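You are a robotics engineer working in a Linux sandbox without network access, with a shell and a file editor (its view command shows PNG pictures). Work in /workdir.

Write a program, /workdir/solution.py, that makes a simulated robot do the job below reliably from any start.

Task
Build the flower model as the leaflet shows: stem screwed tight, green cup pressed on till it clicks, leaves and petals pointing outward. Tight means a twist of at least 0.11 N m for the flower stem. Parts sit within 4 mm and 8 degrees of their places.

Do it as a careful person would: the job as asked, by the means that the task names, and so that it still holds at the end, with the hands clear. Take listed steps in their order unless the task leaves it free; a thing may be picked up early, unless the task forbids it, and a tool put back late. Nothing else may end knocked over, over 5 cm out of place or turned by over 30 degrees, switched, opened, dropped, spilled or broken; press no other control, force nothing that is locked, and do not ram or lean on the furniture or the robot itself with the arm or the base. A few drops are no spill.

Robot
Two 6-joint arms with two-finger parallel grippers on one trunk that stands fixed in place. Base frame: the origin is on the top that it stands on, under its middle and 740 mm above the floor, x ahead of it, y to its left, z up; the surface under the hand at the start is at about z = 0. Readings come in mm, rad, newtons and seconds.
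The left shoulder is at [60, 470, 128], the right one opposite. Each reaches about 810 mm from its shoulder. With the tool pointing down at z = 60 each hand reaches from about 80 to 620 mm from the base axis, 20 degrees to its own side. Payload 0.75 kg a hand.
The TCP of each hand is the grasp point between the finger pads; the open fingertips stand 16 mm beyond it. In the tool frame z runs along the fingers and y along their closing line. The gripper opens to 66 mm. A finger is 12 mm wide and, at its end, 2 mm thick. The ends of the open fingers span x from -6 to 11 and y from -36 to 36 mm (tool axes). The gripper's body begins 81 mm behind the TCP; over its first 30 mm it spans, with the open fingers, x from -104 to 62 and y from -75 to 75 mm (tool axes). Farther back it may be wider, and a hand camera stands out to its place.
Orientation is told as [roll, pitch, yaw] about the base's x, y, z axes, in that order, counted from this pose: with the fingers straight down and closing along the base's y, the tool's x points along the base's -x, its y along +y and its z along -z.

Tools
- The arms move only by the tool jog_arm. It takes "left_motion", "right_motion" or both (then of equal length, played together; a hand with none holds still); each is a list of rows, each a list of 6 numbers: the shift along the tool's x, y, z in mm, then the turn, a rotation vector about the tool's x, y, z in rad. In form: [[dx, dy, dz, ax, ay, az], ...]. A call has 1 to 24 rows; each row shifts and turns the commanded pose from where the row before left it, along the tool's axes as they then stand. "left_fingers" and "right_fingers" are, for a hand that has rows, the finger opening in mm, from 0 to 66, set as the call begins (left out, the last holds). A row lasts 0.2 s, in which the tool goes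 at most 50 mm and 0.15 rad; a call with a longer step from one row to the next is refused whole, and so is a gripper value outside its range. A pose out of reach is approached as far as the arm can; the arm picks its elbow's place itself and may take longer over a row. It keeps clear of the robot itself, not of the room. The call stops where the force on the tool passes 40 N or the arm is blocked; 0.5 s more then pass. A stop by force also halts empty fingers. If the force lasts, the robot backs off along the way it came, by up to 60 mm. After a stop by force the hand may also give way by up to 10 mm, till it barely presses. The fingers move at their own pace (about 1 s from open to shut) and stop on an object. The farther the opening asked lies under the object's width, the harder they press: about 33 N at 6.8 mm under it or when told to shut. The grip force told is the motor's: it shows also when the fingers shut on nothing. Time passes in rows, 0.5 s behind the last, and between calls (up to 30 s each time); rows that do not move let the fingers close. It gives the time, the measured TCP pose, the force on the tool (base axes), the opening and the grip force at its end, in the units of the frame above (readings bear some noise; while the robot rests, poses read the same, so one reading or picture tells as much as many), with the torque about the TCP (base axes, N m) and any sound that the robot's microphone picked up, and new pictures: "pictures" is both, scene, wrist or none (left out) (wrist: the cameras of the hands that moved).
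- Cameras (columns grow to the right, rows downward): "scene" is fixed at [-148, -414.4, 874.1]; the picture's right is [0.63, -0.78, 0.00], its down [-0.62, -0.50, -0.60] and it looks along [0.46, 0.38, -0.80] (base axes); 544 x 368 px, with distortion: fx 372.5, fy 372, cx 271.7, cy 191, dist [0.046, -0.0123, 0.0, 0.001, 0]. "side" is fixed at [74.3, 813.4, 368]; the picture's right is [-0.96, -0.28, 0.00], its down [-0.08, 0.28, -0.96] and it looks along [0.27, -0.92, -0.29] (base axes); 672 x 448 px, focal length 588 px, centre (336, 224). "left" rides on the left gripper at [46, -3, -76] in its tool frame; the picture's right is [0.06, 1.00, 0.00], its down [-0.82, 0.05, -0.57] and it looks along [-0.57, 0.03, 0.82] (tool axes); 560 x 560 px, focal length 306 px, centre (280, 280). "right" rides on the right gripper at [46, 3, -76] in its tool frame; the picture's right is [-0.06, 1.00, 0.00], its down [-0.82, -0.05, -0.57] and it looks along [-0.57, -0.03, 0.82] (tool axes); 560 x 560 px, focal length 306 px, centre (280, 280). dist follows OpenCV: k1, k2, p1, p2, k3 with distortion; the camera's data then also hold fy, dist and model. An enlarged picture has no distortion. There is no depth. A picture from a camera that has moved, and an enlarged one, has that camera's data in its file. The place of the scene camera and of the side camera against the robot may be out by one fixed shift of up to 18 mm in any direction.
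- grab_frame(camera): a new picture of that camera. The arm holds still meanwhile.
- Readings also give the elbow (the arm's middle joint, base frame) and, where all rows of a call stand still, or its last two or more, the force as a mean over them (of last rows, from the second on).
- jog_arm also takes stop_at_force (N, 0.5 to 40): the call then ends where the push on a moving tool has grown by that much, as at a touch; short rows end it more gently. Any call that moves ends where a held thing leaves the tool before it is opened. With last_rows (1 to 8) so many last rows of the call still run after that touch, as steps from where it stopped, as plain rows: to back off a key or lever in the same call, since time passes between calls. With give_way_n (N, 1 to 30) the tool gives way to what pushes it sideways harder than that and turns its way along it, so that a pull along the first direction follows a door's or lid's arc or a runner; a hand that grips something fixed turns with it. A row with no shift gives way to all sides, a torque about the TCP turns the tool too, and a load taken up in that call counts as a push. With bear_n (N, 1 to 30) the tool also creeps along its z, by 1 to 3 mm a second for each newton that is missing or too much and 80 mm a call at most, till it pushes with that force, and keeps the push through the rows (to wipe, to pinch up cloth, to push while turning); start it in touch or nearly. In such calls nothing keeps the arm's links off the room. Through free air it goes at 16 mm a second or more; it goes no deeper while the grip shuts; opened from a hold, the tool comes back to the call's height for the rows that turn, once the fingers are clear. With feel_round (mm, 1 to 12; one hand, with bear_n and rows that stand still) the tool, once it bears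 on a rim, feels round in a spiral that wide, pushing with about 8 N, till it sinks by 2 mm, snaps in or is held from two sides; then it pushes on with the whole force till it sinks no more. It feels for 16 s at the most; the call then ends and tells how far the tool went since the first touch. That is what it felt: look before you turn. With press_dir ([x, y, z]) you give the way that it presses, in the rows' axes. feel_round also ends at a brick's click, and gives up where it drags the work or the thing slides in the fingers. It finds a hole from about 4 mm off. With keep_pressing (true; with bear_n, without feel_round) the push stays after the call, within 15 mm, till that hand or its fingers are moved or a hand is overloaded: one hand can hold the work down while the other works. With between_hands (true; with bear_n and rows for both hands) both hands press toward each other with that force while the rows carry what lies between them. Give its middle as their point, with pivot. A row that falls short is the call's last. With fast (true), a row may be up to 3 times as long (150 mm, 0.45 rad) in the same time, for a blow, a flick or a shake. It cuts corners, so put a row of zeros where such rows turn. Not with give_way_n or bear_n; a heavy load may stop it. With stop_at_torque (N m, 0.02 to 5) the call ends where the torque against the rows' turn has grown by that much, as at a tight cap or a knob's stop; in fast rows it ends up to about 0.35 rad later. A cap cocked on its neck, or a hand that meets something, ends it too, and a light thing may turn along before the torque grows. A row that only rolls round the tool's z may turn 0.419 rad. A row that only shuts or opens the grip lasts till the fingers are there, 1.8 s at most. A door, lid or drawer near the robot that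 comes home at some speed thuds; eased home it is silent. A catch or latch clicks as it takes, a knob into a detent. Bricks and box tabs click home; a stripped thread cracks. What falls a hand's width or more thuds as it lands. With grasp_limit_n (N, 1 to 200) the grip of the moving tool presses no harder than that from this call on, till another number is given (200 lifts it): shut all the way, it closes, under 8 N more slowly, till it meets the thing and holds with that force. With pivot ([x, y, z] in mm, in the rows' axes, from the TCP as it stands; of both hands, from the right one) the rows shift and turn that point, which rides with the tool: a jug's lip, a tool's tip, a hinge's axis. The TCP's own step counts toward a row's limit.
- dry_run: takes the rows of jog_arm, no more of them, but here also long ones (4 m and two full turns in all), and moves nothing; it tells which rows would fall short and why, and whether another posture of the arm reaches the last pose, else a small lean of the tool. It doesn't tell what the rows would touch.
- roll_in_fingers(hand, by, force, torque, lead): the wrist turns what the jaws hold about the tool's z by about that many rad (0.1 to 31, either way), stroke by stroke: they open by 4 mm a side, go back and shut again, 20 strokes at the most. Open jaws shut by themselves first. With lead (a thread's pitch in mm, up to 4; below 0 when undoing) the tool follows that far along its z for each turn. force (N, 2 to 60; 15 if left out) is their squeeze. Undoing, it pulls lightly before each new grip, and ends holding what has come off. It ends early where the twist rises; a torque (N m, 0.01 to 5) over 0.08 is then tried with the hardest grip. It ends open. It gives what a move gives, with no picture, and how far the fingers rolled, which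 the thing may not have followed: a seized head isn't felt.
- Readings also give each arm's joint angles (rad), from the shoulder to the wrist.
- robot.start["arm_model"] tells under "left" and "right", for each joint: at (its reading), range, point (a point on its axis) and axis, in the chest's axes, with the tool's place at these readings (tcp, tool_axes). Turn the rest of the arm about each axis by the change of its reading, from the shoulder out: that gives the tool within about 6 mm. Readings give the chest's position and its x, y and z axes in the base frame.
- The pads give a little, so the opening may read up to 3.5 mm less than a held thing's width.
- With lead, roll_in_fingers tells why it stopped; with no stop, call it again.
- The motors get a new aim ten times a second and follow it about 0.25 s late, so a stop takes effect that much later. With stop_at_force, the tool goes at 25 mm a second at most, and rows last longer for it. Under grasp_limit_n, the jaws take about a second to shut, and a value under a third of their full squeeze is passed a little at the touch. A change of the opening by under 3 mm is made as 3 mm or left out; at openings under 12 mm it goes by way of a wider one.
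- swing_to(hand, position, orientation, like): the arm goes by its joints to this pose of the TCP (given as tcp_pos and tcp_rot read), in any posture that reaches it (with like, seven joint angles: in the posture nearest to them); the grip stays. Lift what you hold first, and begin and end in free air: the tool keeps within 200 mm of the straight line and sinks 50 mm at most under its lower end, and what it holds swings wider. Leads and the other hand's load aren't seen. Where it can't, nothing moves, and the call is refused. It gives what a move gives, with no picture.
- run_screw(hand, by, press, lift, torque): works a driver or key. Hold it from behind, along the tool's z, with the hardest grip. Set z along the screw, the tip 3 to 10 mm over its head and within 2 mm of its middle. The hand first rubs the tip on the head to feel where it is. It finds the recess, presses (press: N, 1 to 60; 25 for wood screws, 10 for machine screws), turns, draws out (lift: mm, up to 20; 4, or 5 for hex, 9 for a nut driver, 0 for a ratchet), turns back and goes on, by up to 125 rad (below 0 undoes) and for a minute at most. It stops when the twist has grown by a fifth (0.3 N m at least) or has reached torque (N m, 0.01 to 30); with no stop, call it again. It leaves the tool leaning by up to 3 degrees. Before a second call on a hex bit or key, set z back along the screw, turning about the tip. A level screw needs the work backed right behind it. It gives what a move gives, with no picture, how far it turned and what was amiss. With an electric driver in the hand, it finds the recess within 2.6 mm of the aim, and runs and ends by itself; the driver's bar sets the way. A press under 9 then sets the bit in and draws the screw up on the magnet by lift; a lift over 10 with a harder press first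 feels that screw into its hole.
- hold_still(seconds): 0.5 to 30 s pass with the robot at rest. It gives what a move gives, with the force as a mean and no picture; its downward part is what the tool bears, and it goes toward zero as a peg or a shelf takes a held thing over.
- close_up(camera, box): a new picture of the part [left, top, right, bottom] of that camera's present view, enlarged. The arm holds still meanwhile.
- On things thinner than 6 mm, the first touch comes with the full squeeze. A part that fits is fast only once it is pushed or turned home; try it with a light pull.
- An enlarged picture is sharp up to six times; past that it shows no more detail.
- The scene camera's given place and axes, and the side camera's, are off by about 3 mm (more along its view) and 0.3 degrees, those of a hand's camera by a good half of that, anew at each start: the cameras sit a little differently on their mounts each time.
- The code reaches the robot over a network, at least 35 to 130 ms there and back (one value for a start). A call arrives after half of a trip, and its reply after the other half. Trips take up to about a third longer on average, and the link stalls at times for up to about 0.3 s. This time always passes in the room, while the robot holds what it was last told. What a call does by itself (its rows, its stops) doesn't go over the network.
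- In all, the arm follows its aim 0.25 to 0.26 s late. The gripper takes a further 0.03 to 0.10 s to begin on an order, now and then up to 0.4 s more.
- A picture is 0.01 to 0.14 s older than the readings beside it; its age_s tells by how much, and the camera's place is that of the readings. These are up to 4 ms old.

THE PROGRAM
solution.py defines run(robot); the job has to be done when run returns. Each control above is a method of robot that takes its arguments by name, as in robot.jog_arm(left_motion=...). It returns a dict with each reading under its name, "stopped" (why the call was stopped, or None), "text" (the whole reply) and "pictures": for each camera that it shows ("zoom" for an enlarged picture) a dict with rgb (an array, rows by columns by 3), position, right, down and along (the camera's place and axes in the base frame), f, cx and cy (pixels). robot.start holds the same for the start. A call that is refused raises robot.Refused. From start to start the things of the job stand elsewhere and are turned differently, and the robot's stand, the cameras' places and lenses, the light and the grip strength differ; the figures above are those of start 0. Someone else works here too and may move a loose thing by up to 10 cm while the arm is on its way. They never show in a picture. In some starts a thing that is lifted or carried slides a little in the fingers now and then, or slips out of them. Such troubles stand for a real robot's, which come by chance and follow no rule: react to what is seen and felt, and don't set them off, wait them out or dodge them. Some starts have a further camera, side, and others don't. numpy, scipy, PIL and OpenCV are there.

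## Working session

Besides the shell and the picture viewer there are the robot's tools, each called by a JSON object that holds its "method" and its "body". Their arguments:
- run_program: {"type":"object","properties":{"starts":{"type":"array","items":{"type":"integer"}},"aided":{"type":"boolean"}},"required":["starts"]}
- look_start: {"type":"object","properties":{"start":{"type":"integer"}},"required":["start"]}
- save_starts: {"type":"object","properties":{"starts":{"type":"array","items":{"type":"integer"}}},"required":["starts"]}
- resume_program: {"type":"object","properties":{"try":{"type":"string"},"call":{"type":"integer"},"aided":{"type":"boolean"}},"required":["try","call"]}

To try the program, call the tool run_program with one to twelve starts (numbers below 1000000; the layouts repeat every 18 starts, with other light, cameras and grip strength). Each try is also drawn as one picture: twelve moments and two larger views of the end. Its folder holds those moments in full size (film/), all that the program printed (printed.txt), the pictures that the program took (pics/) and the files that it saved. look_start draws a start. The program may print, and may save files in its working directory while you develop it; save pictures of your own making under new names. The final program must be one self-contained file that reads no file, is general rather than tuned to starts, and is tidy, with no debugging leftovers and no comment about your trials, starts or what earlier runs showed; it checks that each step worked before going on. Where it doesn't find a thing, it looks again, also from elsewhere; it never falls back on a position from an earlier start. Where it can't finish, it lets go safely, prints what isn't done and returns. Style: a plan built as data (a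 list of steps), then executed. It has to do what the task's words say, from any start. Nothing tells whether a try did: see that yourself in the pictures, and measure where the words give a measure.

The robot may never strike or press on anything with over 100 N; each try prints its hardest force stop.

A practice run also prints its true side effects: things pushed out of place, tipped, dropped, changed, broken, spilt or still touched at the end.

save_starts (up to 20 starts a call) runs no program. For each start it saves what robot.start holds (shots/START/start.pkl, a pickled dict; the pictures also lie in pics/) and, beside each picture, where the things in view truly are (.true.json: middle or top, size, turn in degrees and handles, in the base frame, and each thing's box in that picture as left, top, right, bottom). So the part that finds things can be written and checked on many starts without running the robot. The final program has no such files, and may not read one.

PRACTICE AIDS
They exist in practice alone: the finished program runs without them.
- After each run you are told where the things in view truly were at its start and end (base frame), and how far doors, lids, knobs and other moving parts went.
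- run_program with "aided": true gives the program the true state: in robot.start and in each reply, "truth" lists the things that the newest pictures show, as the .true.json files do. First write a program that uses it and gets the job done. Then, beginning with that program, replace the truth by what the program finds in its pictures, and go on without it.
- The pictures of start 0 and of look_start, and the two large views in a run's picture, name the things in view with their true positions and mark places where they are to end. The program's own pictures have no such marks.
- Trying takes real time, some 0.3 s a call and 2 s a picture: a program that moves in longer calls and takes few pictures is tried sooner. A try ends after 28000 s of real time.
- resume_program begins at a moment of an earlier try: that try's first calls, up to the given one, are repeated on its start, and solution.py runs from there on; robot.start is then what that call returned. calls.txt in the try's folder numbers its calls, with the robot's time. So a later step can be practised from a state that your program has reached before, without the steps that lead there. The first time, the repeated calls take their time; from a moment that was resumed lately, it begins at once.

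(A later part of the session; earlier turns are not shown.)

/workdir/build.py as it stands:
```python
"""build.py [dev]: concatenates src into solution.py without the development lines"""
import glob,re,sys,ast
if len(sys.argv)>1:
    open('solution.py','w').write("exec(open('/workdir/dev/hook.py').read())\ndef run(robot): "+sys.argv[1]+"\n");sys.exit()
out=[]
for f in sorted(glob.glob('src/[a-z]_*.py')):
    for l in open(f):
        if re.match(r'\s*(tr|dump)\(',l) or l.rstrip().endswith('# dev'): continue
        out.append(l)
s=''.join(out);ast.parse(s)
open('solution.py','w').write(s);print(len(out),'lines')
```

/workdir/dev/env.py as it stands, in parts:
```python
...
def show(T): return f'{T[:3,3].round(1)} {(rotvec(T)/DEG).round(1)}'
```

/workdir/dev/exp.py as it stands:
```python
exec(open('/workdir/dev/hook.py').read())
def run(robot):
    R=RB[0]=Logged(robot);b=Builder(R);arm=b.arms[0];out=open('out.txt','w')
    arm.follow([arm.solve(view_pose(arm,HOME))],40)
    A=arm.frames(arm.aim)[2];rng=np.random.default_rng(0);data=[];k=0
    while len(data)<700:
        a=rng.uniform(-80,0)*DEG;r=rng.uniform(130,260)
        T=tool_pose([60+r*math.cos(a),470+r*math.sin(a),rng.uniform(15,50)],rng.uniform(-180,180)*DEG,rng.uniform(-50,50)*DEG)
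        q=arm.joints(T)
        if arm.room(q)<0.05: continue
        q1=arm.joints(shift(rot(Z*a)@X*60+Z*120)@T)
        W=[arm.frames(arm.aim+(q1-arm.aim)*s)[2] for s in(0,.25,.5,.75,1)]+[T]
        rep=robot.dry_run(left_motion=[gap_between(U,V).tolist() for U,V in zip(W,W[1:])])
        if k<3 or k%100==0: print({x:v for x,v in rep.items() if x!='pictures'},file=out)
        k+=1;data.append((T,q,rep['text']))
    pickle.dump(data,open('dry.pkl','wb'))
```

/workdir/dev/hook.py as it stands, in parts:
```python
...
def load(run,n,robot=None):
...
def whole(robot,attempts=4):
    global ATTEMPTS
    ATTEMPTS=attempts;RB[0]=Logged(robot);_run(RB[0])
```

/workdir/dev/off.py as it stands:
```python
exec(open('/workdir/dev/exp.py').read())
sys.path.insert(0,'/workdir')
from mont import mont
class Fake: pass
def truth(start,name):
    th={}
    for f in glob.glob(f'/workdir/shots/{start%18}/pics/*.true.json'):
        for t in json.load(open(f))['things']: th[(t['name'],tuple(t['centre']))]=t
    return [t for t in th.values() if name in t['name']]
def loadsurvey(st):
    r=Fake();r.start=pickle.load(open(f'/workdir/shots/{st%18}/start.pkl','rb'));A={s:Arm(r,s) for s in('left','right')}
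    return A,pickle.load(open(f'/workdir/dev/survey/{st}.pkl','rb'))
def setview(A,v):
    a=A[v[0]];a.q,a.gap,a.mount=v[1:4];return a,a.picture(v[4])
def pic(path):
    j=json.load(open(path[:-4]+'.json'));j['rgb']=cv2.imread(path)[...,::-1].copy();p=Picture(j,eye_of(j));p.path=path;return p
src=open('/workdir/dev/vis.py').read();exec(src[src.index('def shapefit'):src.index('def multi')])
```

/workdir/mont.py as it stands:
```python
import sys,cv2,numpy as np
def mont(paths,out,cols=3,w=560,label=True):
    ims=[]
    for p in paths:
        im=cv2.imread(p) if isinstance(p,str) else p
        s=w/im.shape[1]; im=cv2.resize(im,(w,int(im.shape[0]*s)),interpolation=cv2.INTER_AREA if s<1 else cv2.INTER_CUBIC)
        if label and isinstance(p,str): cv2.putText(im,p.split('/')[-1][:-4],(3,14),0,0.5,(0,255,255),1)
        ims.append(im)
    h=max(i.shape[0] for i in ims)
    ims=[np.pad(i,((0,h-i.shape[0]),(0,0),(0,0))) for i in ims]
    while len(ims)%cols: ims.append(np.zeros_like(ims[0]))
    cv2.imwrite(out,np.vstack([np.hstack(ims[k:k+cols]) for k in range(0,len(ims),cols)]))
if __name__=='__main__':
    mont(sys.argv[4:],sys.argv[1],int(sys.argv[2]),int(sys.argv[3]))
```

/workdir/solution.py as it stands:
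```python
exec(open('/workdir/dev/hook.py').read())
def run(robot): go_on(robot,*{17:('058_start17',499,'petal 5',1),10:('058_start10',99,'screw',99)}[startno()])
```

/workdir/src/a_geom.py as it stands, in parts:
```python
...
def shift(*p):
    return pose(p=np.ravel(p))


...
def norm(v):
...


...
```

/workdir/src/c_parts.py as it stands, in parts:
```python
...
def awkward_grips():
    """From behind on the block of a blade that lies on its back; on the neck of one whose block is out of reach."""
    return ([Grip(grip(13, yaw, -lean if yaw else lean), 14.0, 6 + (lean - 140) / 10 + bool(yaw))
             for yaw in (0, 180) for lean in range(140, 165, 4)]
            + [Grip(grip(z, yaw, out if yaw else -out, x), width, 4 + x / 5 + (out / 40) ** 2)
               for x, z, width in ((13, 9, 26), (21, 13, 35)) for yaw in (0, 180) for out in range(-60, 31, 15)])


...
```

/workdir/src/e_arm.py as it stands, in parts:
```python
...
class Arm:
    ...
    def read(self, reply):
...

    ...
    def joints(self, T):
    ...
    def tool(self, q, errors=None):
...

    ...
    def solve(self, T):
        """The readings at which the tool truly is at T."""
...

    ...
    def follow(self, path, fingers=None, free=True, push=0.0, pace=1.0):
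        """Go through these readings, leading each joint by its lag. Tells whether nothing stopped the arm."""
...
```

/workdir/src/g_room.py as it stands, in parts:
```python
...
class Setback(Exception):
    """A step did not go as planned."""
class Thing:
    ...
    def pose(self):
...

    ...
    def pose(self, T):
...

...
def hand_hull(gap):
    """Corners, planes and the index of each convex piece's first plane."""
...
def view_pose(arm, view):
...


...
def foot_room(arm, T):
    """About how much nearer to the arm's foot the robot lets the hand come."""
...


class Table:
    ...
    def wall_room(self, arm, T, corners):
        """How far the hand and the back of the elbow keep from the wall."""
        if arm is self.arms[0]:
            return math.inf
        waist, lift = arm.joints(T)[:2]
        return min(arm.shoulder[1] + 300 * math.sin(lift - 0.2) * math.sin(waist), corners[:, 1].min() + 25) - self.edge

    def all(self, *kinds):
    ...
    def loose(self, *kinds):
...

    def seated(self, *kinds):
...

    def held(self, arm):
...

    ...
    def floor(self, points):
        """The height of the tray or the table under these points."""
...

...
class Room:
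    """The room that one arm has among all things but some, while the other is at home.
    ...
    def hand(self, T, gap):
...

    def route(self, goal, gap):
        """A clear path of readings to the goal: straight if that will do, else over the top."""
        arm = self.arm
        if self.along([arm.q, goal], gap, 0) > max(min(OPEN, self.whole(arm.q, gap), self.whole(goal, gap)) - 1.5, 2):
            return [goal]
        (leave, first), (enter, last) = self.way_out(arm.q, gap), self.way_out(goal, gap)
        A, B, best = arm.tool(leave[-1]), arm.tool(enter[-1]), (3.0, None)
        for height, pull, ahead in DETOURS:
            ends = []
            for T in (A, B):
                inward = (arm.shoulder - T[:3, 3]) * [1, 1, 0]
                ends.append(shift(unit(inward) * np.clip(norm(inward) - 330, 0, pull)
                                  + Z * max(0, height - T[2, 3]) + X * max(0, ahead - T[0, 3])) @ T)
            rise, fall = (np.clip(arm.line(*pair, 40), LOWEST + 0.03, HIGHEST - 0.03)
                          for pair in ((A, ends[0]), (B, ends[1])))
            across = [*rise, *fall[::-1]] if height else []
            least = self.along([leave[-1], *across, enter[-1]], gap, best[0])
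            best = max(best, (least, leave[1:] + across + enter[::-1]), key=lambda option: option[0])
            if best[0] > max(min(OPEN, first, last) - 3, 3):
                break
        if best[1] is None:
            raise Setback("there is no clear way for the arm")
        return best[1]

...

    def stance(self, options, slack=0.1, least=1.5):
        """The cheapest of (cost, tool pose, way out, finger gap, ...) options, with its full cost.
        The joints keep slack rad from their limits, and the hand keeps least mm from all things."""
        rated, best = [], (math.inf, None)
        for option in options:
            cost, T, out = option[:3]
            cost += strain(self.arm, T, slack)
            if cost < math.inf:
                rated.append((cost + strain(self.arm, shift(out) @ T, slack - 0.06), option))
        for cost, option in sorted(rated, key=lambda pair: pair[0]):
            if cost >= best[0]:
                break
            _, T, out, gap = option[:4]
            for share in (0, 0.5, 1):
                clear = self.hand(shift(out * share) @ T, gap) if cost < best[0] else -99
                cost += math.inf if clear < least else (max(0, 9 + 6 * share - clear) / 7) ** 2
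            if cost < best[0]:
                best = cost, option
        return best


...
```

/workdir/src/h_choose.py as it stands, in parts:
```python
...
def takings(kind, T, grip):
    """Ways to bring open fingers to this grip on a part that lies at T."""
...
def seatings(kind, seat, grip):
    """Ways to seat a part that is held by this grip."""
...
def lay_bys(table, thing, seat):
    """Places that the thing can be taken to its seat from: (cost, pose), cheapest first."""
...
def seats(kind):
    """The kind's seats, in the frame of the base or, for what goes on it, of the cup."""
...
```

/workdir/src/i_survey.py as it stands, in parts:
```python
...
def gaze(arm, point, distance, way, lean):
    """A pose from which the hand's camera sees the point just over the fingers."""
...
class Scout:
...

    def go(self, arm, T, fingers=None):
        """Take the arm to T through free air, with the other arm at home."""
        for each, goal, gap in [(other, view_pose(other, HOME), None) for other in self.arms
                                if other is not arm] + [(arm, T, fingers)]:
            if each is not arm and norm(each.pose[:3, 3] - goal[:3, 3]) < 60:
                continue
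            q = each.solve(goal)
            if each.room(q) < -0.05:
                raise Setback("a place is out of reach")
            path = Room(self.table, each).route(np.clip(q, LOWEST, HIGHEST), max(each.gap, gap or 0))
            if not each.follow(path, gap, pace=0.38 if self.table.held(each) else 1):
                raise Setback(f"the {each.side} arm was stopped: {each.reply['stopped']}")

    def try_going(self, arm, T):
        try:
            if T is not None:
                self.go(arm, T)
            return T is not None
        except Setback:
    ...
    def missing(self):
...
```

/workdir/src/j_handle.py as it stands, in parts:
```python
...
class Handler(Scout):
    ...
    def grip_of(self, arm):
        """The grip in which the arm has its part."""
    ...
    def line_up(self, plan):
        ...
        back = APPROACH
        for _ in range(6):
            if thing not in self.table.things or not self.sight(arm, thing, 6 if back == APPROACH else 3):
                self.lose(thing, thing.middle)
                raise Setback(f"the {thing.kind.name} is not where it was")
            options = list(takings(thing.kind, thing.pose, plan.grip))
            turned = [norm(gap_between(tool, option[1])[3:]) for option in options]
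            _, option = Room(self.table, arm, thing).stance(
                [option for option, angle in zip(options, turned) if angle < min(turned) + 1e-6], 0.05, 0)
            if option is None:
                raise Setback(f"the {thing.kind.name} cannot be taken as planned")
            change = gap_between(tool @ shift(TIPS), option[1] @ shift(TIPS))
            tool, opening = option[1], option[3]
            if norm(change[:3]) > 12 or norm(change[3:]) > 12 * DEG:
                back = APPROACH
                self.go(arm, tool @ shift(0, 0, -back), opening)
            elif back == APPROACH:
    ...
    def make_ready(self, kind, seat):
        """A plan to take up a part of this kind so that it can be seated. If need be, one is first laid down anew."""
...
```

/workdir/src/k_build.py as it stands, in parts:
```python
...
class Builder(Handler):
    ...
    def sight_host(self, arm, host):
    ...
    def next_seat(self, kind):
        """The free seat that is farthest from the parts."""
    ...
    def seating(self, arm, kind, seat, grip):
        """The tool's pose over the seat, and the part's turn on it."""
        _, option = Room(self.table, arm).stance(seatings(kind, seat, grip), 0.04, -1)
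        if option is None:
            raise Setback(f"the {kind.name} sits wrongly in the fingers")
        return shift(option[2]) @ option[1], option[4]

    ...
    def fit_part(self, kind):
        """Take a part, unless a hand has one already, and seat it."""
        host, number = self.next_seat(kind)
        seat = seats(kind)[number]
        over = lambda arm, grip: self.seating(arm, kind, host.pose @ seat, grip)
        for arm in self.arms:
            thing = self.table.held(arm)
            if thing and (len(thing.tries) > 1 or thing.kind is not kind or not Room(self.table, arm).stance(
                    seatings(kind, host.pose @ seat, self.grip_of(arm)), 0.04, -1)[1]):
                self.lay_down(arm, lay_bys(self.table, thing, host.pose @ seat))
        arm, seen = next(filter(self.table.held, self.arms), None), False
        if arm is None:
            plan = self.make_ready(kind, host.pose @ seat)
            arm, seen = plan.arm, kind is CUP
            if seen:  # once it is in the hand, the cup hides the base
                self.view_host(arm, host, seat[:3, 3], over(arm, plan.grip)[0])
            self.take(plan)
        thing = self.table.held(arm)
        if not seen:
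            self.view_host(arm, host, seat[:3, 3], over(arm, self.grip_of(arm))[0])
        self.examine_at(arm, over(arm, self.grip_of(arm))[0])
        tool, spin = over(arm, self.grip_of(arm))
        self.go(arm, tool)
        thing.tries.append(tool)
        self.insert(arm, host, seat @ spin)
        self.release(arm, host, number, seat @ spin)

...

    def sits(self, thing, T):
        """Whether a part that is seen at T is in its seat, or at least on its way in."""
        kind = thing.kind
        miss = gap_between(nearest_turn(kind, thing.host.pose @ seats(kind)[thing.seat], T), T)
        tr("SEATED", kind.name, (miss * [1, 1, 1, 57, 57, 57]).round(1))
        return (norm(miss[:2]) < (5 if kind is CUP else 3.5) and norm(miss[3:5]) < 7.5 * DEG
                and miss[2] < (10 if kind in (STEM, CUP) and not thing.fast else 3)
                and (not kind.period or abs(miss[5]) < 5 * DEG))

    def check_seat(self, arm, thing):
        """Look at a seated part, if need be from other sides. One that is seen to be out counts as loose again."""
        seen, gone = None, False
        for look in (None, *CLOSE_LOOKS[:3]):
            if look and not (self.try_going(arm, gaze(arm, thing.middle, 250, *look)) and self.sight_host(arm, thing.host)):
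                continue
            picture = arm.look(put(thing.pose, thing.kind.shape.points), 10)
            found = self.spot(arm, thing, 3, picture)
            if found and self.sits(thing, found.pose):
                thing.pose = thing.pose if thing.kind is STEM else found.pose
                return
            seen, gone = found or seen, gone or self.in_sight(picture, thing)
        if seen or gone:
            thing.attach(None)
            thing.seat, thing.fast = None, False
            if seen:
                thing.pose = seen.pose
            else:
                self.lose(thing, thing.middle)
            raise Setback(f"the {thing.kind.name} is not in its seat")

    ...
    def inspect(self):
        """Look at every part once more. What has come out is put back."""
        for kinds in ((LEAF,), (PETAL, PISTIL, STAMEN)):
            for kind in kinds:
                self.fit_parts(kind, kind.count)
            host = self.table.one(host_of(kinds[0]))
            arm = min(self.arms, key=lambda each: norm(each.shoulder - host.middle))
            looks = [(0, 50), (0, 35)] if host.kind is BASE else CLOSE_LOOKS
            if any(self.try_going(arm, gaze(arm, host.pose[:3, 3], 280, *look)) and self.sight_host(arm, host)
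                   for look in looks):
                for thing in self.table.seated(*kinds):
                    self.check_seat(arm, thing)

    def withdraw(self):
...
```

```bash
cd /workdir; rm -f v/*; ls runs/060_start10/o08[12]* | tr '\n' ' '; python3 mont.py v/a.png 5 320 runs/060_start10/o0819* runs/060_start10/o0822* runs/060_start10/o0828* runs/060_start10/o0836* runs/060_start10/o0839* runs/060_start10/o0848* runs/060_start10/o0872* runs/060_start10/o0874* runs/060_start10/o0880* runs/060_start10/o0882*; grep -E "^(819|82[0-9]|83[0-9]) " runs/060_start10/calls.log | grep jog | cut -c1-130
```

```text
runs/060_start10/o0819_stamen.jpg runs/060_start10/o0822_cup.jpg runs/060_start10/o0823_pistil.jpg runs/060_start10/o0824_petal.jpg runs/060_start10/o0825_petal.jpg runs/060_start10/o0826_stamen.jpg runs/060_start10/o0828_cup.jpg runs/060_start10/o0829_stamen.jpg 820 t=1086.8 jog_arm {'right_motion': 13} pos [364.2, -499.0, 333.4] F [7.0, 0.3, 4.6] M [0.03, -0.22, -0.01] gap 31.7 0.0 | 
821 t=1089.6 jog_arm {'left_motion': 11} pos [311.7, 75.9, 363.7] F [-7.7, 8.7, -9.6] M [-0.15, -0.17, 0.02] gap 31.7 0.1 | 
827 t=1091.2 jog_arm {'left_motion': 1} pos [323.0, 84.9, 356.9] F [8.1, -11.4, 9.9] M [0.14, 0.21, -0.02] gap 31.7 0.1 | 
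830 t=1095.6 jog_arm {'left_motion': 16} pos [289.5, 112.4, 188.7] F [-3.8, 5.8, -1.9] M [0.18, 0.09, -0.04] gap 31.7 0.0 | 
834 t=1099.5 jog_arm {'left_motion': 14, 'left_fingers': 31.6} pos [335.7, 57.2, 279.0] F [-4.7, 7.1, -5.0] M [-0.19, -0.09, 0.01]
837 t=1100.9 jog_arm {'left_motion': 1, 'left_fingers': 31.6} pos [336.2, 55.0, 277.5] F [-4.3, 8.6, -5.8] M [-0.22, -0.08, -0.06]
838 t=1102.1 jog_arm {'left_motion': 3} pos [339.9, 47.1, 251.1] F [0.1, -0.8, 2.7] M [0.18, 0.02, 0.01] gap 31.7 0.0 | 
```

View /workdir/v/a.png

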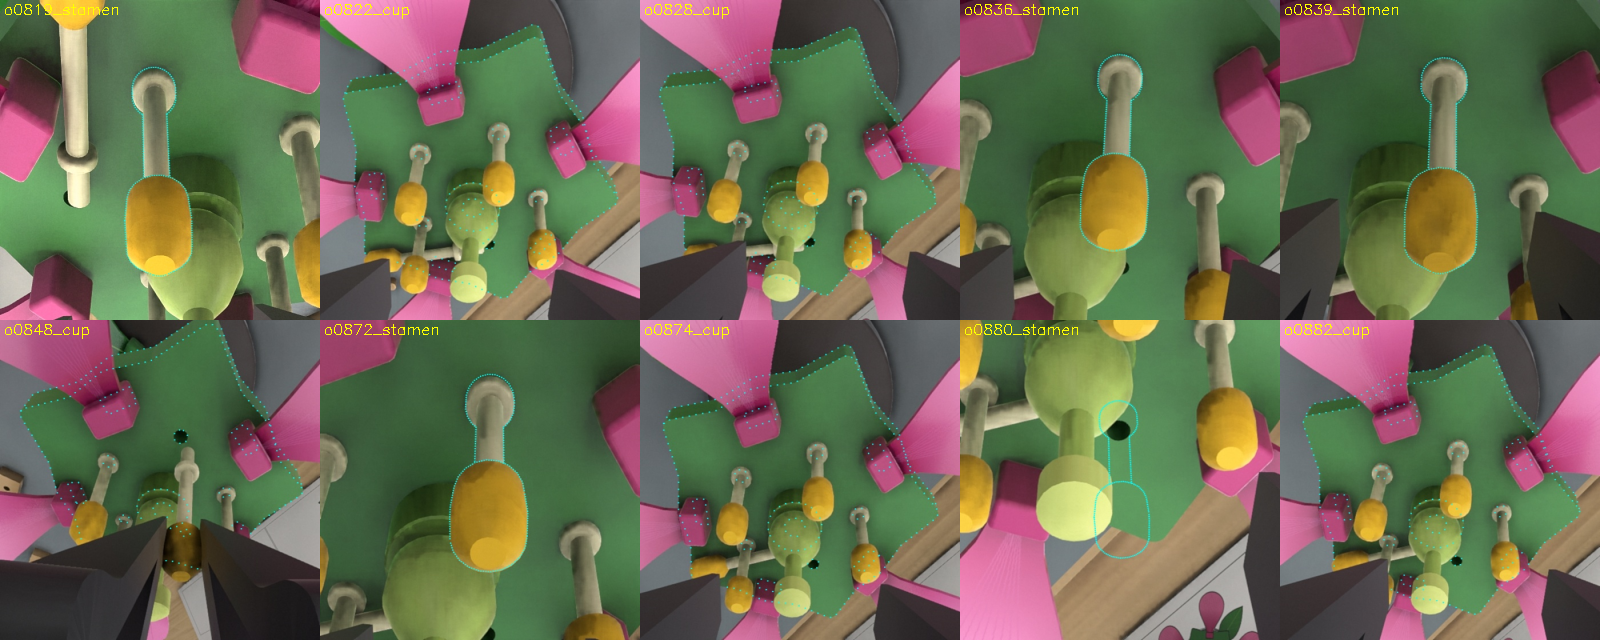

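```bash
cd /workdir; rm -f v/*; python3 mont.py v/a.png 5 320 $(ls runs/060_start10/o07[89]* runs/060_start10/o08[01]* | tail -10); awk '$1>=788 && $1<=819' runs/060_start10/calls.log | grep jog | sed 's/jog_arm//; s/M \[.*gap/gap/' | cut -c1-130; grep -E "^(79|80|81)[0-9] (view|over)" runs/060_start10/trace.txt
```

```text
788 t=1054.9  {'left_motion': 15} pos [364.8, 497.0, 329.6] F [-5.5, 0.2, -6.2] gap 31.7 0.0 | 
789 t=1058.1  {'right_motion': 13, 'right_fingers': 31.6} pos [333.2, -27.4, 274.9] F [-4.4, -7.9, -3.9] gap 31.7 0.0 | 
792 t=1059.8  {'right_motion': 2, 'right_fingers': 31.6} pos [337.5, -41.4, 267.1] F [6.4, 9.5, 3.2] gap 31.7 0.2 | 
793 t=1061.0  {'right_motion': 3} pos [340.5, -29.3, 244.8] F [0.9, 0.0, 3.5] gap 31.7 0.0 | 
795 t=1061.9  {'right_motion': 1} pos [342.1, -29.5, 242.7] F [0.1, 1.7, 3.9] gap 31.7 0.1 | 
796 t=1063.5  {'right_motion': 4} pos [344.0, -20.7, 227.5] F [1.0, 1.2, 2.5] gap 31.7 0.0 | 
797 t=1064.3  {'right_motion': 1} pos [344.2, -19.9, 230.9] F [-4.9, -7.4, -4.3] gap 31.7 0.0 | 
798 t=1065.1  {'right_motion': 1} pos [344.1, -20.3, 226.0] F [1.5, 2.7, 3.5] gap 31.7 0.0 | 
799 t=1066.3  {'right_motion': 1, 'grasp_limit_n': 200, 'right_fingers': 0.0} pos [344.5, -20.6, 225.6] F [0.2, -0.5, 2.6] gap 11.
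800 t=1067.7  {'right_motion': 4} pos [345.1, -20.6, 242.8] F [-3.0, -5.0, -4.7] gap 11.9 33.0 | 
802 t=1069.2  {'right_motion': 3} pos [342.2, -16.0, 255.4] F [-4.3, -8.0, -5.1] gap 11.9 32.4 | 
804 t=1070.2  {'right_motion': 1} pos [344.4, -17.9, 250.7] F [5.4, 9.3, 3.4] gap 11.9 33.1 | 
806 t=1071.4  {'right_motion': 1} pos [344.1, -18.2, 253.0] F [-5.4, -7.9, -4.4] gap 11.9 33.0 | 
807 t=1072.4  {'right_motion': 2} pos [345.0, -17.9, 246.2] F [1.3, 2.1, 4.1] gap 11.9 33.2 | 
808 t=1073.2  {'right_motion': 1} pos [344.3, -17.7, 244.1] F [-1.6, -5.1, -1.4] gap 11.9 33.0 | 
809 t=1074.0  {'right_motion': 1} pos [344.0, -17.4, 243.1] F [6.3, 11.1, 3.0] gap 11.9 33.2 | 
810 t=1075.2  {'right_motion': 3} pos [344.0, -17.8, 240.0] F [5.9, 9.9, 3.1] gap 11.9 32.5 | 
811 t=1076.0  {'right_motion': 1} pos [343.9, -18.0, 239.9] F [5.8, 8.9, 4.1] gap 11.9 33.4 | 
812 t=1076.8  {'right_motion': 1} pos [343.8, -18.1, 237.5] F [-1.2, -1.0, 0.7] gap 11.9 33.1 | 
813 t=1077.5  {'right_motion': 1} pos [344.1, -18.6, 232.2] F [6.4, 11.8, 3.2] gap 11.9 33.0 | 
814 t=1078.8  {'right_motion': 3} pos [343.0, -20.2, 228.5] F [7.0, 11.2, 2.8] gap 11.9 32.8 | 
815 t=1079.9  {'right_motion': 3} pos [342.6, -20.7, 226.4] F [5.4, 10.3, 4.2] gap 11.9 32.9 | 
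816 t=1080.7  {'right_motion': 1} pos [342.8, -20.2, 226.7] F [4.1, 6.8, -0.3] gap 11.9 33.1 | 
817 t=1081.7  {'right_motion': 1, 'right_fingers': 31.6} pos [343.0, -20.3, 226.6] F [2.8, 5.3, -0.5] gap 31.7 0.0 | 
818 t=1083.3  {'right_motion': 5} pos [342.9, -20.2, 262.8] F [-4.0, -8.5, -4.2] gap 31.7 0.0 | 
801 view 0.85 [0. 0. 0.]
809 over 1.2 [-0.   0.1 17.5]
```

View /workdir/v/a.png

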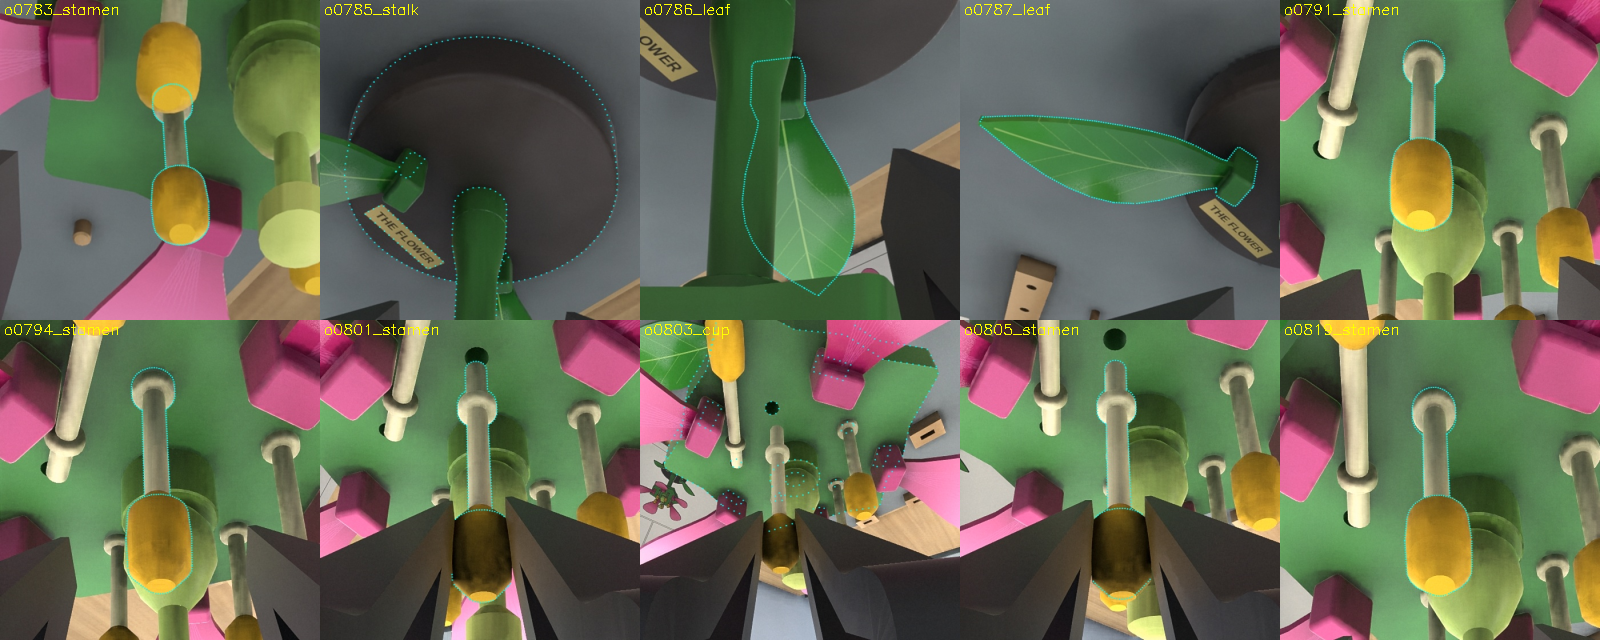

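```bash
cd /workdir; rm -f v/*; python3 mont.py v/a.png 5 320 runs/060_start10/o0766* runs/060_start10/o0773* runs/060_start10/o0779* runs/060_start10/o0780* runs/060_start10/o0782* ; awk '$1>=765 && $1<=789' runs/060_start10/calls.log | grep jog | sed 's/jog_arm//; s/M \[.*gap/gap/' | cut -c1-150; awk '$1>=773 && $1<=783' runs/060_start10/trace.txt | grep "fit" | cut -c1-90
```

```text
765 t=1033.1  {'right_motion': 5} pos [343.0, -15.7, 266.9] F [-5.0, -9.7, -6.7] gap 31.7 0.0 | 
767 t=1036.5  {'right_motion': 13} pos [365.0, -499.2, 329.8] F [6.8, -0.4, 3.9] gap 31.7 0.0 | 
768 t=1040.1  {'left_motion': 15} pos [290.4, 110.8, 187.8] F [-5.0, 6.1, -0.3] gap 31.7 0.1 | 
772 t=1044.2  {'left_motion': 15} pos [315.2, 77.6, 361.1] F [-6.8, 9.3, -9.1] gap 31.7 0.1 | 
781 t=1046.3  {'left_motion': 1} pos [294.5, 61.7, 355.7] F [-0.2, 1.0, 2.6] gap 31.7 0.0 | 
784 t=1050.7  {'left_motion': 16} pos [291.5, 112.1, 188.6] F [-4.1, 5.4, -1.1] gap 31.7 0.3 | 
788 t=1054.9  {'left_motion': 15} pos [364.8, 497.0, 329.6] F [-5.5, 0.2, -6.2] gap 31.7 0.0 | 
789 t=1058.1  {'right_motion': 13, 'right_fingers': 31.6} pos [333.2, -27.4, 274.9] F [-4.4, -7.9, -3.9] gap 31.7 0.0 | 
773  fit spot cup 0.80 140 [356.8  14.3 173.2] tilt 0.3 d [-0.5  0.8 -0.3] [-1.   0.3  2.9
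774  fit spot pistil 0.95 220 [356.   14.7 188.7] tilt 0.5 d [2.6 2.3 0.9] [ 1.3 -1.3  2.5
775  fit spot petal 0.95 292 [376.2  61.8 173.9] tilt 3.6 d [-0.6  0.1 -0.7] [-0.2 -0.9  0
776  fit spot petal 0.98 263 [318.1  48.1 173.9] tilt 3.7 d [-0.5 -0.1 -0.1] [ 0.1 -0.7 -0
777  fit spot stamen 0.81 227 [348.6  48.2 175.6] tilt 2.1 d [0.3 0.3 2.2] [ 0.1 -1.   0.7
778  fit spot stamen 0.84 237 [385.   33.  176.3] tilt 0.9 d [-0.2 -1.9  2.4] [1.3 0.8 3.2
779  fit spot stamen 0.83 129 [380.9  -6.4 176. ] tilt 2.4 d [0.1 3.1 1.2] [-3.4  1.9 -3.7
780  fit spot stamen 0.35 191 [344.9 -16.7 172.6] tilt 2.6 d [ 1.7 -0.3 -2.3] [0.  3.5 1. 
780  fit spot stamen 0.63 223 [342.7 -13.9 176.8] tilt 4.8 d [-1.9  6.   1.8] [0.1 5.8 2. 
780  fit spot stamen 0.63 222 [342.6 -13.8 176.7] tilt 4.8 d [-2.5  1.6  1.8] [ 0.1  5.8 -
782  fit spot cup 0.84 131 [356.5  14.1 173.6] tilt 0.4 d [-0.3 -0.1  0.2] [ 0.1 -0.2  0.1
783  fit spot stamen 0.78 206 [342.1 -15.3 177.3] tilt 4.5 d [0.6 2.4 2.3] [-2.8  4.9 -0.4
```

View /workdir/v/a.png

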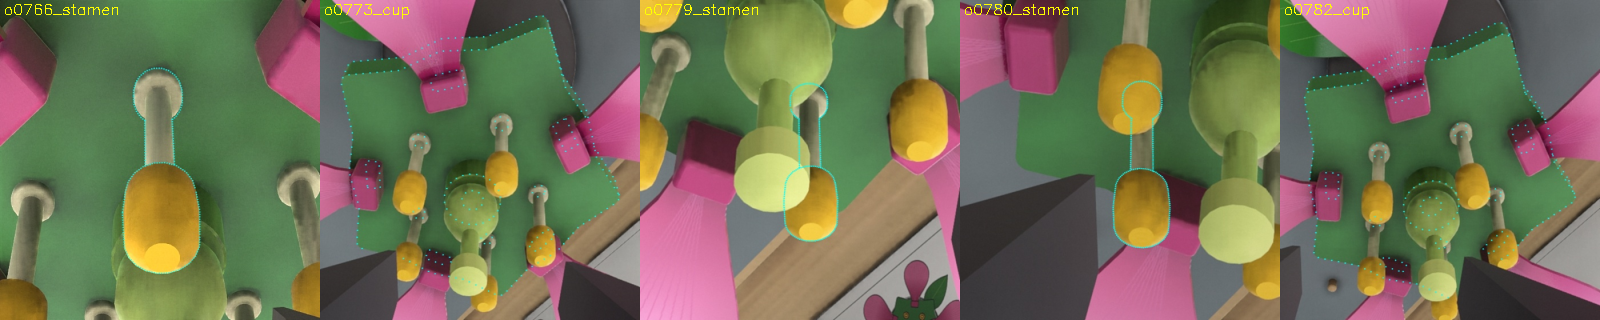

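```bash
cd /tmp/w; cat > e6.py <<'E'
exec(open('/workdir/dev/hook.py').read())
b=load('060_start10',783);tb=b.table;L,R=b.arms
def prof(arm,T,gap):
    room=Room(tb,arm);q=np.clip(arm.solve(T),LOWEST,HIGHEST);path=room.route(q,gap);print('path',len(path),'start %.0f goal %.0f'%(room.whole(arm.q,gap),room.whole(q,gap)))
    rows=arm.rows(list(path),1)
    for qq,row in rows:
        T=arm.tool(qq);c,pl,fi=hand_hull(round(gap));best=(999,)
        for t in tb.things:
            h=np.maximum.reduceat(pl[:,:3]@put(inv(T)@t.pose,t.kind.cloud).T+pl[:,3:],fi);k=np.unravel_index(h.argmin(),h.shape)
            best=min(best,(round(h.min()),t.kind.name,str(t.seat),int(k[0])))
        print('  ',T[:3,3].round(),round(norm(row[:3])),round(norm(row[3:])/DEG),best)
    arm.q=arm.aim=q
base=tb.one(BASE);prof(L,gaze(L,base.pose[:3,3],280,0,50),32);prof(L,view_pose(L,HOME),32)
R.q=R.aim=R.solve(view_pose(R,HOME));b2=b
host,n=b.next_seat(STAMEN);plan=b.make_ready(STAMEN,host.pose@seats(STAMEN)[n]);prof(R,plan.tool@shift(0,0,-APPROACH),32)
E
python3 e6.py; head -3 /workdir/runs/060_start10/calls.txt | cut -c1-150; tail -1 /workdir/runs/060_start10/calls.txt | cut -c1-100
```

```text
1 3.2 s jog_arm
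2 6.2 s jog_arm
3 8.6 s jog_arm
952 1291.2 s grab_frameTraceback (most recent call last):
  File "/tmp/w/e6.py", line 13, in <module>
    base=tb.one(BASE);prof(L,gaze(L,base.pose[:3,3],280,0,50),32);prof(L,view_pose(L,HOME),32)
                      ~~~~^^^^^^^^^^^^^^^^^^^^^^^^^^^^^^^^^^^^^^^
  File "/tmp/w/e6.py", line 4, in prof
    room=Room(tb,arm);q=np.clip(arm.solve(T),LOWEST,HIGHEST);path=room.route(q,gap);print('path',len(path),'start %.0f goal %.0f'%(room.whole(arm.q,gap),room.whole(q,gap)))
                                ~~~~~~~~~^^^
  File "/workdir/src/e_arm.py", line 92, in solve
    q = self.joints(T)
  File "/workdir/src/e_arm.py", line 66, in joints
    wrist = T[:3, 3] - hand * T[:3, 2] - self.shoulder
            ~^^^^^^^
TypeError: 'NoneType' object is not subscriptable
```

```bash
cd /tmp/w; sed -i 's/280,0,50)/280,0,35)/' e6.py; python3 e6.py
```

```text
path 10 start 99 goal -8
   [293.  67. 355.] 2 1 (101, 'pistil', '0', 0)
   [292.  72. 350.] 6 3 (100, 'pistil', '0', 0)
   [290.  79. 343.] 11 3 (95, 'petal', '2', 0)
   [286.  90. 332.] 15 3 (85, 'petal', '2', 0)
   [280. 102. 318.] 19 3 (75, 'petal', '2', 0)
   [273. 117. 302.] 23 3 (65, 'petal', '2', 0)
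   [264. 134. 282.] 27 3 (56, 'petal', '2', 0)
   [254. 153. 260.] 31 3 (48, 'petal', '2', 0)
   [254. 153. 227.] 33 0 (23, 'petal', '2', 1)
   [254. 153. 193.] 33 0 (32, 'petal', '2', 0)
   [260. 147. 193.] 9 0 (24, 'petal', '2', 1)
   [266. 141. 193.] 9 0 (16, 'petal', '2', 1)
   [272. 135. 193.] 9 0 (8, 'petal', '2', 1)
   [278. 129. 193.] 8 0 (0, 'petal', '2', 1)
   [284. 123. 193.] 8 0 (-5, 'petal', '2', 1)
   [290. 117. 185.] 12 0 (-8, 'petal', '2', 1)
path 7 start -8 goal 99
   [284. 123. 193.] 12 0 (-5, 'petal', '2', 1)
   [278. 129. 193.] 8 0 (0, 'petal', '2', 1)
   [272. 135. 193.] 8 0 (8, 'petal', '2', 1)
   [266. 141. 193.] 9 0 (16, 'petal', '2', 1)
   [260. 147. 193.] 9 0 (24, 'petal', '2', 1)
   [254. 153. 193.] 9 0 (32, 'petal', '2', 0)
   [290. 181. 205.] 48 8 (35, 'petal', '2', 1)
   [322. 213. 218.] 48 7 (60, 'petal', '2', 1)
   [347. 251. 232.] 48 7 (83, 'petal', '2', 2)
   [366. 291. 246.] 48 7 (95, 'petal', '2', 2)
   [379. 333. 262.] 47 6 (135, 'petal', '2', 5)
   [384. 376. 278.] 47 6 (142, 'petal', '2', 5)
   [382. 419. 295.] 46 6 (168, 'petal', '2', 5)
   [373. 459. 312.] 45 6 (210, 'petal', '1', 5)
   [359. 496. 330.] 44 5 (252, 'petal', '1', 5)
path 1 start 99 goal 30
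   [ 377. -470.  326.] 33 3 (201, 'leaflet', 'None', 2)
   [ 393. -440.  322.] 34 3 (181, 'leaflet', 'None', 3)
   [ 406. -409.  318.] 35 3 (178, 'leaflet', 'None', 3)
   [ 416. -375.  313.] 36 3 (170, 'leaflet', 'None', 3)
   [ 423. -339.  309.] 37 3 (167, 'petal', '4', 2)
   [ 426. -302.  305.] 38 3 (154, 'petal', '3', 2)
   [ 425. -264.  300.] 39 3 (130, 'petal', '4', 0)
   [ 420. -224.  296.] 40 3 (91, 'petal', '4', 1)
   [ 411. -185.  292.] 41 3 (72, 'petal', '4', 0)
   [ 398. -146.  287.] 42 3 (58, 'petal', '4', 0)
   [ 381. -107.  283.] 43 4 (46, 'petal', '4', 0)
   [359. -70. 278.] 44 4 (42, 'stamen', 'None', 0)
   [334. -34. 274.] 45 4 (30, 'stamen', 'None', 0)
```

```bash
cd /workdir; cat > dev/sub.py <<'E'
def sub(f,a,b):
    f='/workdir/src/'+f+'.py' if '/' not in f else f
    s=open(f).read();assert s.count(a)==1,(f,a,s.count(a));open(f,'w').write(s.replace(a,b))
E
python3 - <<'E'
exec(open('dev/sub.py').read())
sub('g_room','''    def route(self, goal, gap):
        """A clear path of readings to the goal: straight if that will do, else over the top."""
        arm = self.arm
''','''    def route(self, goal, gap, spare):
        """A clear path of readings to a goal that has spare mm of room: straight if that will do, else over the top."""
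        arm = self.arm
        if self.whole(goal, gap) < spare:
            raise Setback("there is no room for the hand")
''')
sub('g_room',"min(arm.shoulder[1] + 300 * math.sin(lift - 0.2) * math.sin(waist), corners[:, 1].min() + 25) - self.edge","min(heel + 5, corners[:, 1].min() + 25) - self.edge")
sub('g_room',"        waist, lift = arm.joints(T)[:2]\n","        waist, lift = arm.joints(T)[:2]\n        heel = arm.shoulder[1] + 300 * math.sin(lift - 0.2) * math.sin(waist)\n")
sub('i_survey','''    def go(self, arm, T, fingers=None):
        """Take the arm to T through free air, with the other arm at home."""
        for each, goal, gap in [(other, view_pose(other, HOME), None) for other in self.arms
                                if other is not arm] + [(arm, T, fingers)]:
            if each is not arm and norm(each.pose[:3, 3] - goal[:3, 3]) < 60:
                continue
            q = each.solve(goal)
            if each.room(q) < -0.05:
                raise Setback("a place is out of reach")
            path = Room(self.table, each).route(np.clip(q, LOWEST, HIGHEST), max(each.gap, gap or 0))
            if not each.follow(path, gap, pace=0.38 if self.table.held(each) else 1):
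                raise Setback(f"the {each.side} arm was stopped: {each.reply['stopped']}")

    def try_going(self, arm, T):
        try:
            if T is not None:
                self.go(arm, T)
''','''    def go(self, arm, T, fingers=None, spare=-2.0):
        """Take the arm to T through free air, with the other arm at home."""
        other = self.arms[arm is self.arms[0]]
        home = view_pose(other, HOME)
        away = norm(other.pose[:3, 3] - home[:3, 3]) > 60
        for each, goal, gap, least in [(other, home, None, -99)] * away + [(arm, T, fingers, spare)]:
            q = each.solve(goal)
            if each.room(q) < -0.05:
                raise Setback("a place is out of reach")
            path = Room(self.table, each).route(np.clip(q, LOWEST, HIGHEST), max(each.gap, gap or 0), least)
            if not each.follow(path, gap, pace=0.38 if self.table.held(each) else 1):
                raise Setback(f"the {each.side} arm was stopped: {each.reply['stopped']}")

    def try_going(self, arm, T):
        """Go to a pose for looking, if there is ample room. Tells whether the arm is there."""
        try:
            if T is not None:
                self.go(arm, T, spare=12)
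''')
sub('k_build','''    def sits(self, thing, T):
''','''    def sits(self, thing, T, give):
''')
sub('k_build','''        return (norm(miss[:2]) < (5 if kind is CUP else 3.5) and norm(miss[3:5]) < 7.5 * DEG
''','''        miss = miss / give
        return (norm(miss[:2]) < (5 if kind is CUP else 3.5) and norm(miss[3:5]) < 7.5 * DEG
''')
sub('k_build','''    def check_seat(self, arm, thing):
        """Look at a seated part, if need be from other sides. One that is seen to be out counts as loose again."""
''','''    def check_seat(self, arm, thing, give=1.0):
        """Look at a seated part, if need be from other sides. One that is seen to be out counts as loose again.
        give widens the bounds, for a look from afar."""
''')
sub('k_build',"self.sits(thing, found.pose):","self.sits(thing, found.pose, give):")
sub('k_build',"""            looks = [(0, 50), (0, 35)] if host.kind is BASE else CLOSE_LOOKS
            if any(self.try_going(arm, gaze(arm, host.pose[:3, 3], 280, *look)) and self.sight_host(arm, host)
                   for look in looks):
                for thing in self.table.seated(*kinds):
                    self.check_seat(arm, thing)
""","""            looks = [(350, 0, 45), (350, 0, 30)] if host.kind is BASE else [(280, *look) for look in CLOSE_LOOKS]
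            if any(self.try_going(arm, gaze(arm, host.pose[:3, 3], *look)) and self.sight_host(arm, host)
                   for look in looks):
                for thing in self.table.seated(*kinds):
                    self.check_seat(arm, thing, 2)
""")
E
cd /tmp/w; cat > e4.py <<'E'
exec(open('/workdir/dev/hook.py').read())
b=load('060_start10',952);print([show(t.pose) for t in b.table.loose(STAMEN)],b.missing())
b=load('058_start17',499);tb=b.table;p=tb.loose(PETAL)[0];print(show(p.pose))
host,num=b.next_seat(PETAL);seat=host.pose@seats(PETAL)[num];pl=lay_bys(tb,p,seat);print(len(pl))
a=b.arms[0];room=Room(tb,a,p)
for i,g in enumerate(PETAL.all_grips):
    for o in list(takings(PETAL,p.pose,g))[:1]:
        if foot_room(a,o[1])>-5: print(i,'%.1f w%.0f'%(g.cost,g.width),'foot %.0f %.0f'%(foot_room(a,o[1]),foot_room(a,shift(o[2])@o[1])),'clear %.0f'%room.hand(o[1],o[3]),'joint %.2f'%a.room(a.solve(o[1])),'lean %.0f'%(math.acos(-o[1][2,2])/DEG),(a.solve(o[1])/DEG).round(),o[1][:3,3].round())
E
python3 e4.py
```

```text
[] [<__main__.Kind object at 0x7f964af0ab50>]
[185.7 426.   14.7] [ 35.8   5.2 -58. ]
300
6 0.4 w14 foot -1 23 clear -1 joint 0.49 lean 49 [-59.  18. 132.  22.  76. -20.] [185. 410.  29.]
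20 0.4 w14 foot -1 23 clear -1 joint 0.49 lean 49 [-59.  18. 132.  22.  76. -20.] [185. 410.  29.]
47 6.7 w26 foot 7 31 clear -3 joint 0.50 lean 45 [-60.  16. 132.  23.  73. -20.] [192. 398.  27.]
48 7.2 w26 foot 19 47 clear -27 joint 0.63 lean 58 [-57.  28. 124.  21.  83. -19.] [194. 397.  24.]
55 7.2 w26 foot 6 36 clear -4 joint 0.09 lean 58 [-57.  27. 125.  20.  83. 161.] [190. 399.  29.]
60 8.2 w35 foot 0 24 clear -4 joint 0.38 lean 35 [-63.   4. 139.  27.  65. -21.] [193. 392.  30.]
61 8.3 w35 foot 15 39 clear -5 joint 0.53 lean 45 [-60.  17. 130.  23.  74. -20.] [195. 390.  27.]
62 8.8 w35 foot 27 56 clear -26 joint 0.67 lean 58 [-57.  29. 122.  21.  84. -19.] [198. 388.  24.]
68 8.3 w35 foot 0 28 clear -5 joint 0.10 lean 45 [-61.  15. 131.  23.  75. 160.] [191. 394.  31.]
69 8.8 w35 foot 14 44 clear -6 joint 0.09 lean 58 [-58.  28. 123.  20.  84. 161.] [194. 391.  29.]
```

```bash
cd /tmp/w; cat > e4.py <<'E'
exec(open('/workdir/dev/hook.py').read())
b=load('058_start17',499);tb=b.table;p=tb.loose(PETAL)[0];a=b.arms[0];room=Room(tb,a,p);print(show(tb.one(TRAY).pose),room.sunk)
for i in(6,47,61,69):
    g=PETAL.all_grips[i]
    for o in takings(PETAL,p.pose,g):
        T=o[1];c,pl,fi=hand_hull(round(o[3]));C=put(T,c);h=np.maximum.reduceat(pl[:,:3]@put(inv(T),room.points).T+pl[:,3:],fi);k=np.unravel_index(h.argmin(),h.shape)
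        print(i,o[3],'floor %.1f'%np.min(C[:,2]-tb.floor(C)),'pts %.1f'%h.min(),k[0],room.points[k[1]].round(),put(inv(tb.one(TRAY).pose),room.points[k[1]]).round())
E
python3 e4.py; cd /workdir; rm -f v/*; python3 -c "
import cv2
a=cv2.imread('runs/058_start17/pics/490_left.png');print(a.shape)"; ls runs/058_start17/pics | grep -E '_left.png' | tail -12 | tr '\n' ' '
```

```text
[335.3  33.    6.2] [ 0.  -0.   1.2] 0.7733319269252625
6 32.0 floor 0.7 pts 3.4 5 [216. 262.   6.] [-114.  232.    0.]
6 25.0 floor 0.7 pts 3.4 5 [216. 262.   6.] [-114.  232.    0.]
47 44 floor -3.9 pts -1.0 1 [173. 398.   6.] [-154.  368.   -0.]
47 37 floor -2.4 pts 2.1 1 [173. 398.   6.] [-154.  368.   -0.]
61 53 floor -5.5 pts -1.6 1 [174. 386.   6.] [-154.  356.   -0.]
61 46 floor -3.9 pts 0.8 1 [174. 386.   6.] [-154.  356.   -0.]
69 53 floor -6.3 pts -1.4 0 [174. 386.   6.] [-154.  356.   -0.]
69 46 floor -4.7 pts 0.1 0 [174. 374.   6.] [-154.  344.   -0.]
(560, 560, 3)
422_left.png 457_left.png 490_left.png 521_left.png 551_left.png 562_left.png 574_left.png 585_left.png 587_left.png 589_left.png 591_left.png 604_left.png 
```

```bash
cd /workdir; python3 - <<'E'
exec(open('dev/sub.py').read())
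sub('c_parts',"for x, z, width in ((13, 9, 26), (21, 13, 35)) for yaw in (0, 180) for out in range(-60, 31, 15)])","for x, z, width in ((4, 11, 17), (13, 12, 25), (21, 16, 34)) for yaw in (0, 180)\n               for out in range(-60, 31, 10)])")
E
cd /tmp/w; cat > e4.py <<'E'
exec(open('/workdir/dev/hook.py').read())
b=load('058_start17',499);tb=b.table;p=tb.loose(PETAL)[0]
a=b.arms[0];room=Room(tb,a,p)
for i,g in enumerate(PETAL.all_grips):
    for o in list(takings(PETAL,p.pose,g)):
        if room.hand(o[1],o[3])>-1: print(i,'%.1f w%.0f'%(g.cost,g.width),o[3],'foot %.0f %.0f'%(foot_room(a,o[1]),foot_room(a,shift(o[2])@o[1])),'clear %.0f'%room.hand(o[1],o[3]),'joint %.2f'%a.room(a.solve(o[1])),'lean %.0f'%(math.acos(-o[1][2,2])/DEG),(a.solve(o[1])/DEG).round(),o[1][:3,3].round())
E
python3 e4.py
```

```text
50 5.0 w17 35 foot 4 29 clear 3 joint 0.52 lean 49 [-60.  18. 131.  22.  77. -20.] [187. 403.  31.]
50 5.0 w17 28 foot 4 29 clear 3 joint 0.52 lean 49 [-60.  18. 131.  22.  77. -20.] [187. 403.  31.]
69 6.7 w25 43 foot 4 27 clear -0 joint 0.45 lean 41 [-61.  11. 134.  24.  71. -20.] [190. 397.  30.]
69 6.7 w25 36 foot 4 27 clear 1 joint 0.45 lean 41 [-61.  11. 134.  24.  71. -20.] [190. 397.  30.]
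70 6.8 w25 43 foot 13 37 clear -1 joint 0.55 lean 49 [-59.  20. 129.  22.  77. -20.] [192. 396.  28.]
70 6.8 w25 36 foot 13 37 clear 1 joint 0.55 lean 49 [-59.  20. 129.  22.  77. -20.] [192. 396.  28.]
81 7.2 w25 36 foot 6 37 clear 0 joint 0.09 lean 58 [-58.  26. 125.  20.  84. 161.] [190. 398.  31.]
88 8.2 w34 45 foot 3 26 clear 1 joint 0.39 lean 35 [-63.   4. 138.  26.  65. -21.] [192. 390.  32.]
89 8.3 w34 45 foot 11 35 clear -0 joint 0.48 lean 41 [-62.  12. 133.  24.  72. -20.] [194. 389.  31.]
90 8.4 w34 45 foot 21 46 clear -1 joint 0.58 lean 49 [-60.  21. 127.  22.  78. -19.] [196. 388.  29.]
100 8.4 w34 45 foot 6 35 clear -1 joint 0.10 lean 49 [-60.  19. 128.  22.  78. 161.] [192. 391.  33.]
```

```bash
cd /workdir; python3 - <<'E'
exec(open('dev/sub.py').read())
sub('g_room','''    def stance(self, options, slack=0.1, least=1.5):
        """The cheapest of (cost, tool pose, way out, finger gap, ...) options, with its full cost.
        The joints keep slack rad from their limits, and the hand keeps least mm from all things."""
''','''    def stance(self, options, slack=0.1, least=-2.0):
        """The cheapest of (cost, tool pose, way out, finger gap, ...) options, with its full cost.
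        The joints keep slack rad from their limits. Grazing a thing, down to least mm, is the last resort."""
''')
sub('g_room',"cost += math.inf if clear < least else (max(0, 9 + 6 * share - clear) / 7) ** 2","cost += math.inf if clear < least else (max(0, 9 + 6 * share - clear) / 7) ** 2 + 4 * max(0, 2 - clear)")
sub('j_handle',"if angle < min(turned) + 1e-6], 0.05, 0)","if angle < min(turned) + 1e-6], 0.05, -4)")
sub('k_build',"stance(seatings(kind, seat, grip), 0.04, -1)\n        if option","stance(seatings(kind, seat, grip), 0.04)\n        if option")
sub('k_build',"self.grip_of(arm)), 0.04, -1)[1]):","self.grip_of(arm)), 0.04)[1]):")
sub('i_survey',"spare=-2.0","spare=-4.0")
E
python3 build.py "go_on(robot,*{17:('058_start17',499,'petal 5',99),10:('060_start10',952,'stamen 5',99)}[startno()])"; cd /tmp/w;  cat > e7.py <<'E'
exec(open('/workdir/dev/off.py').read())
b=load('060_start10',952);tb=b.table
fs=[f for f in sorted(glob.glob('/workdir/runs/060_start10/pics/*.png')) if 'zoom' not in f][-26:-18];print(fs)
mont(fs,'/workdir/v/a.png',4,400)
E
python3 e7.py; awk '$1>=884 && $1<=952' /workdir/runs/060_start10/trace.txt | cut -c1-120 | uniq -w 22 | head -20
```

```text
['/workdir/runs/060_start10/pics/787_right.png', '/workdir/runs/060_start10/pics/847_right.png', '/workdir/runs/060_start10/pics/893_left.png', '/workdir/runs/060_start10/pics/945_right.png', '/workdir/runs/060_start10/pics/947_right.png', '/workdir/runs/060_start10/pics/949_right.png', '/workdir/runs/060_start10/pics/952_right.png', '/workdir/runs/060_start10/pics/954_right.png']
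952 SETBACK the stamen is not in its seat
952 STATE setback
```

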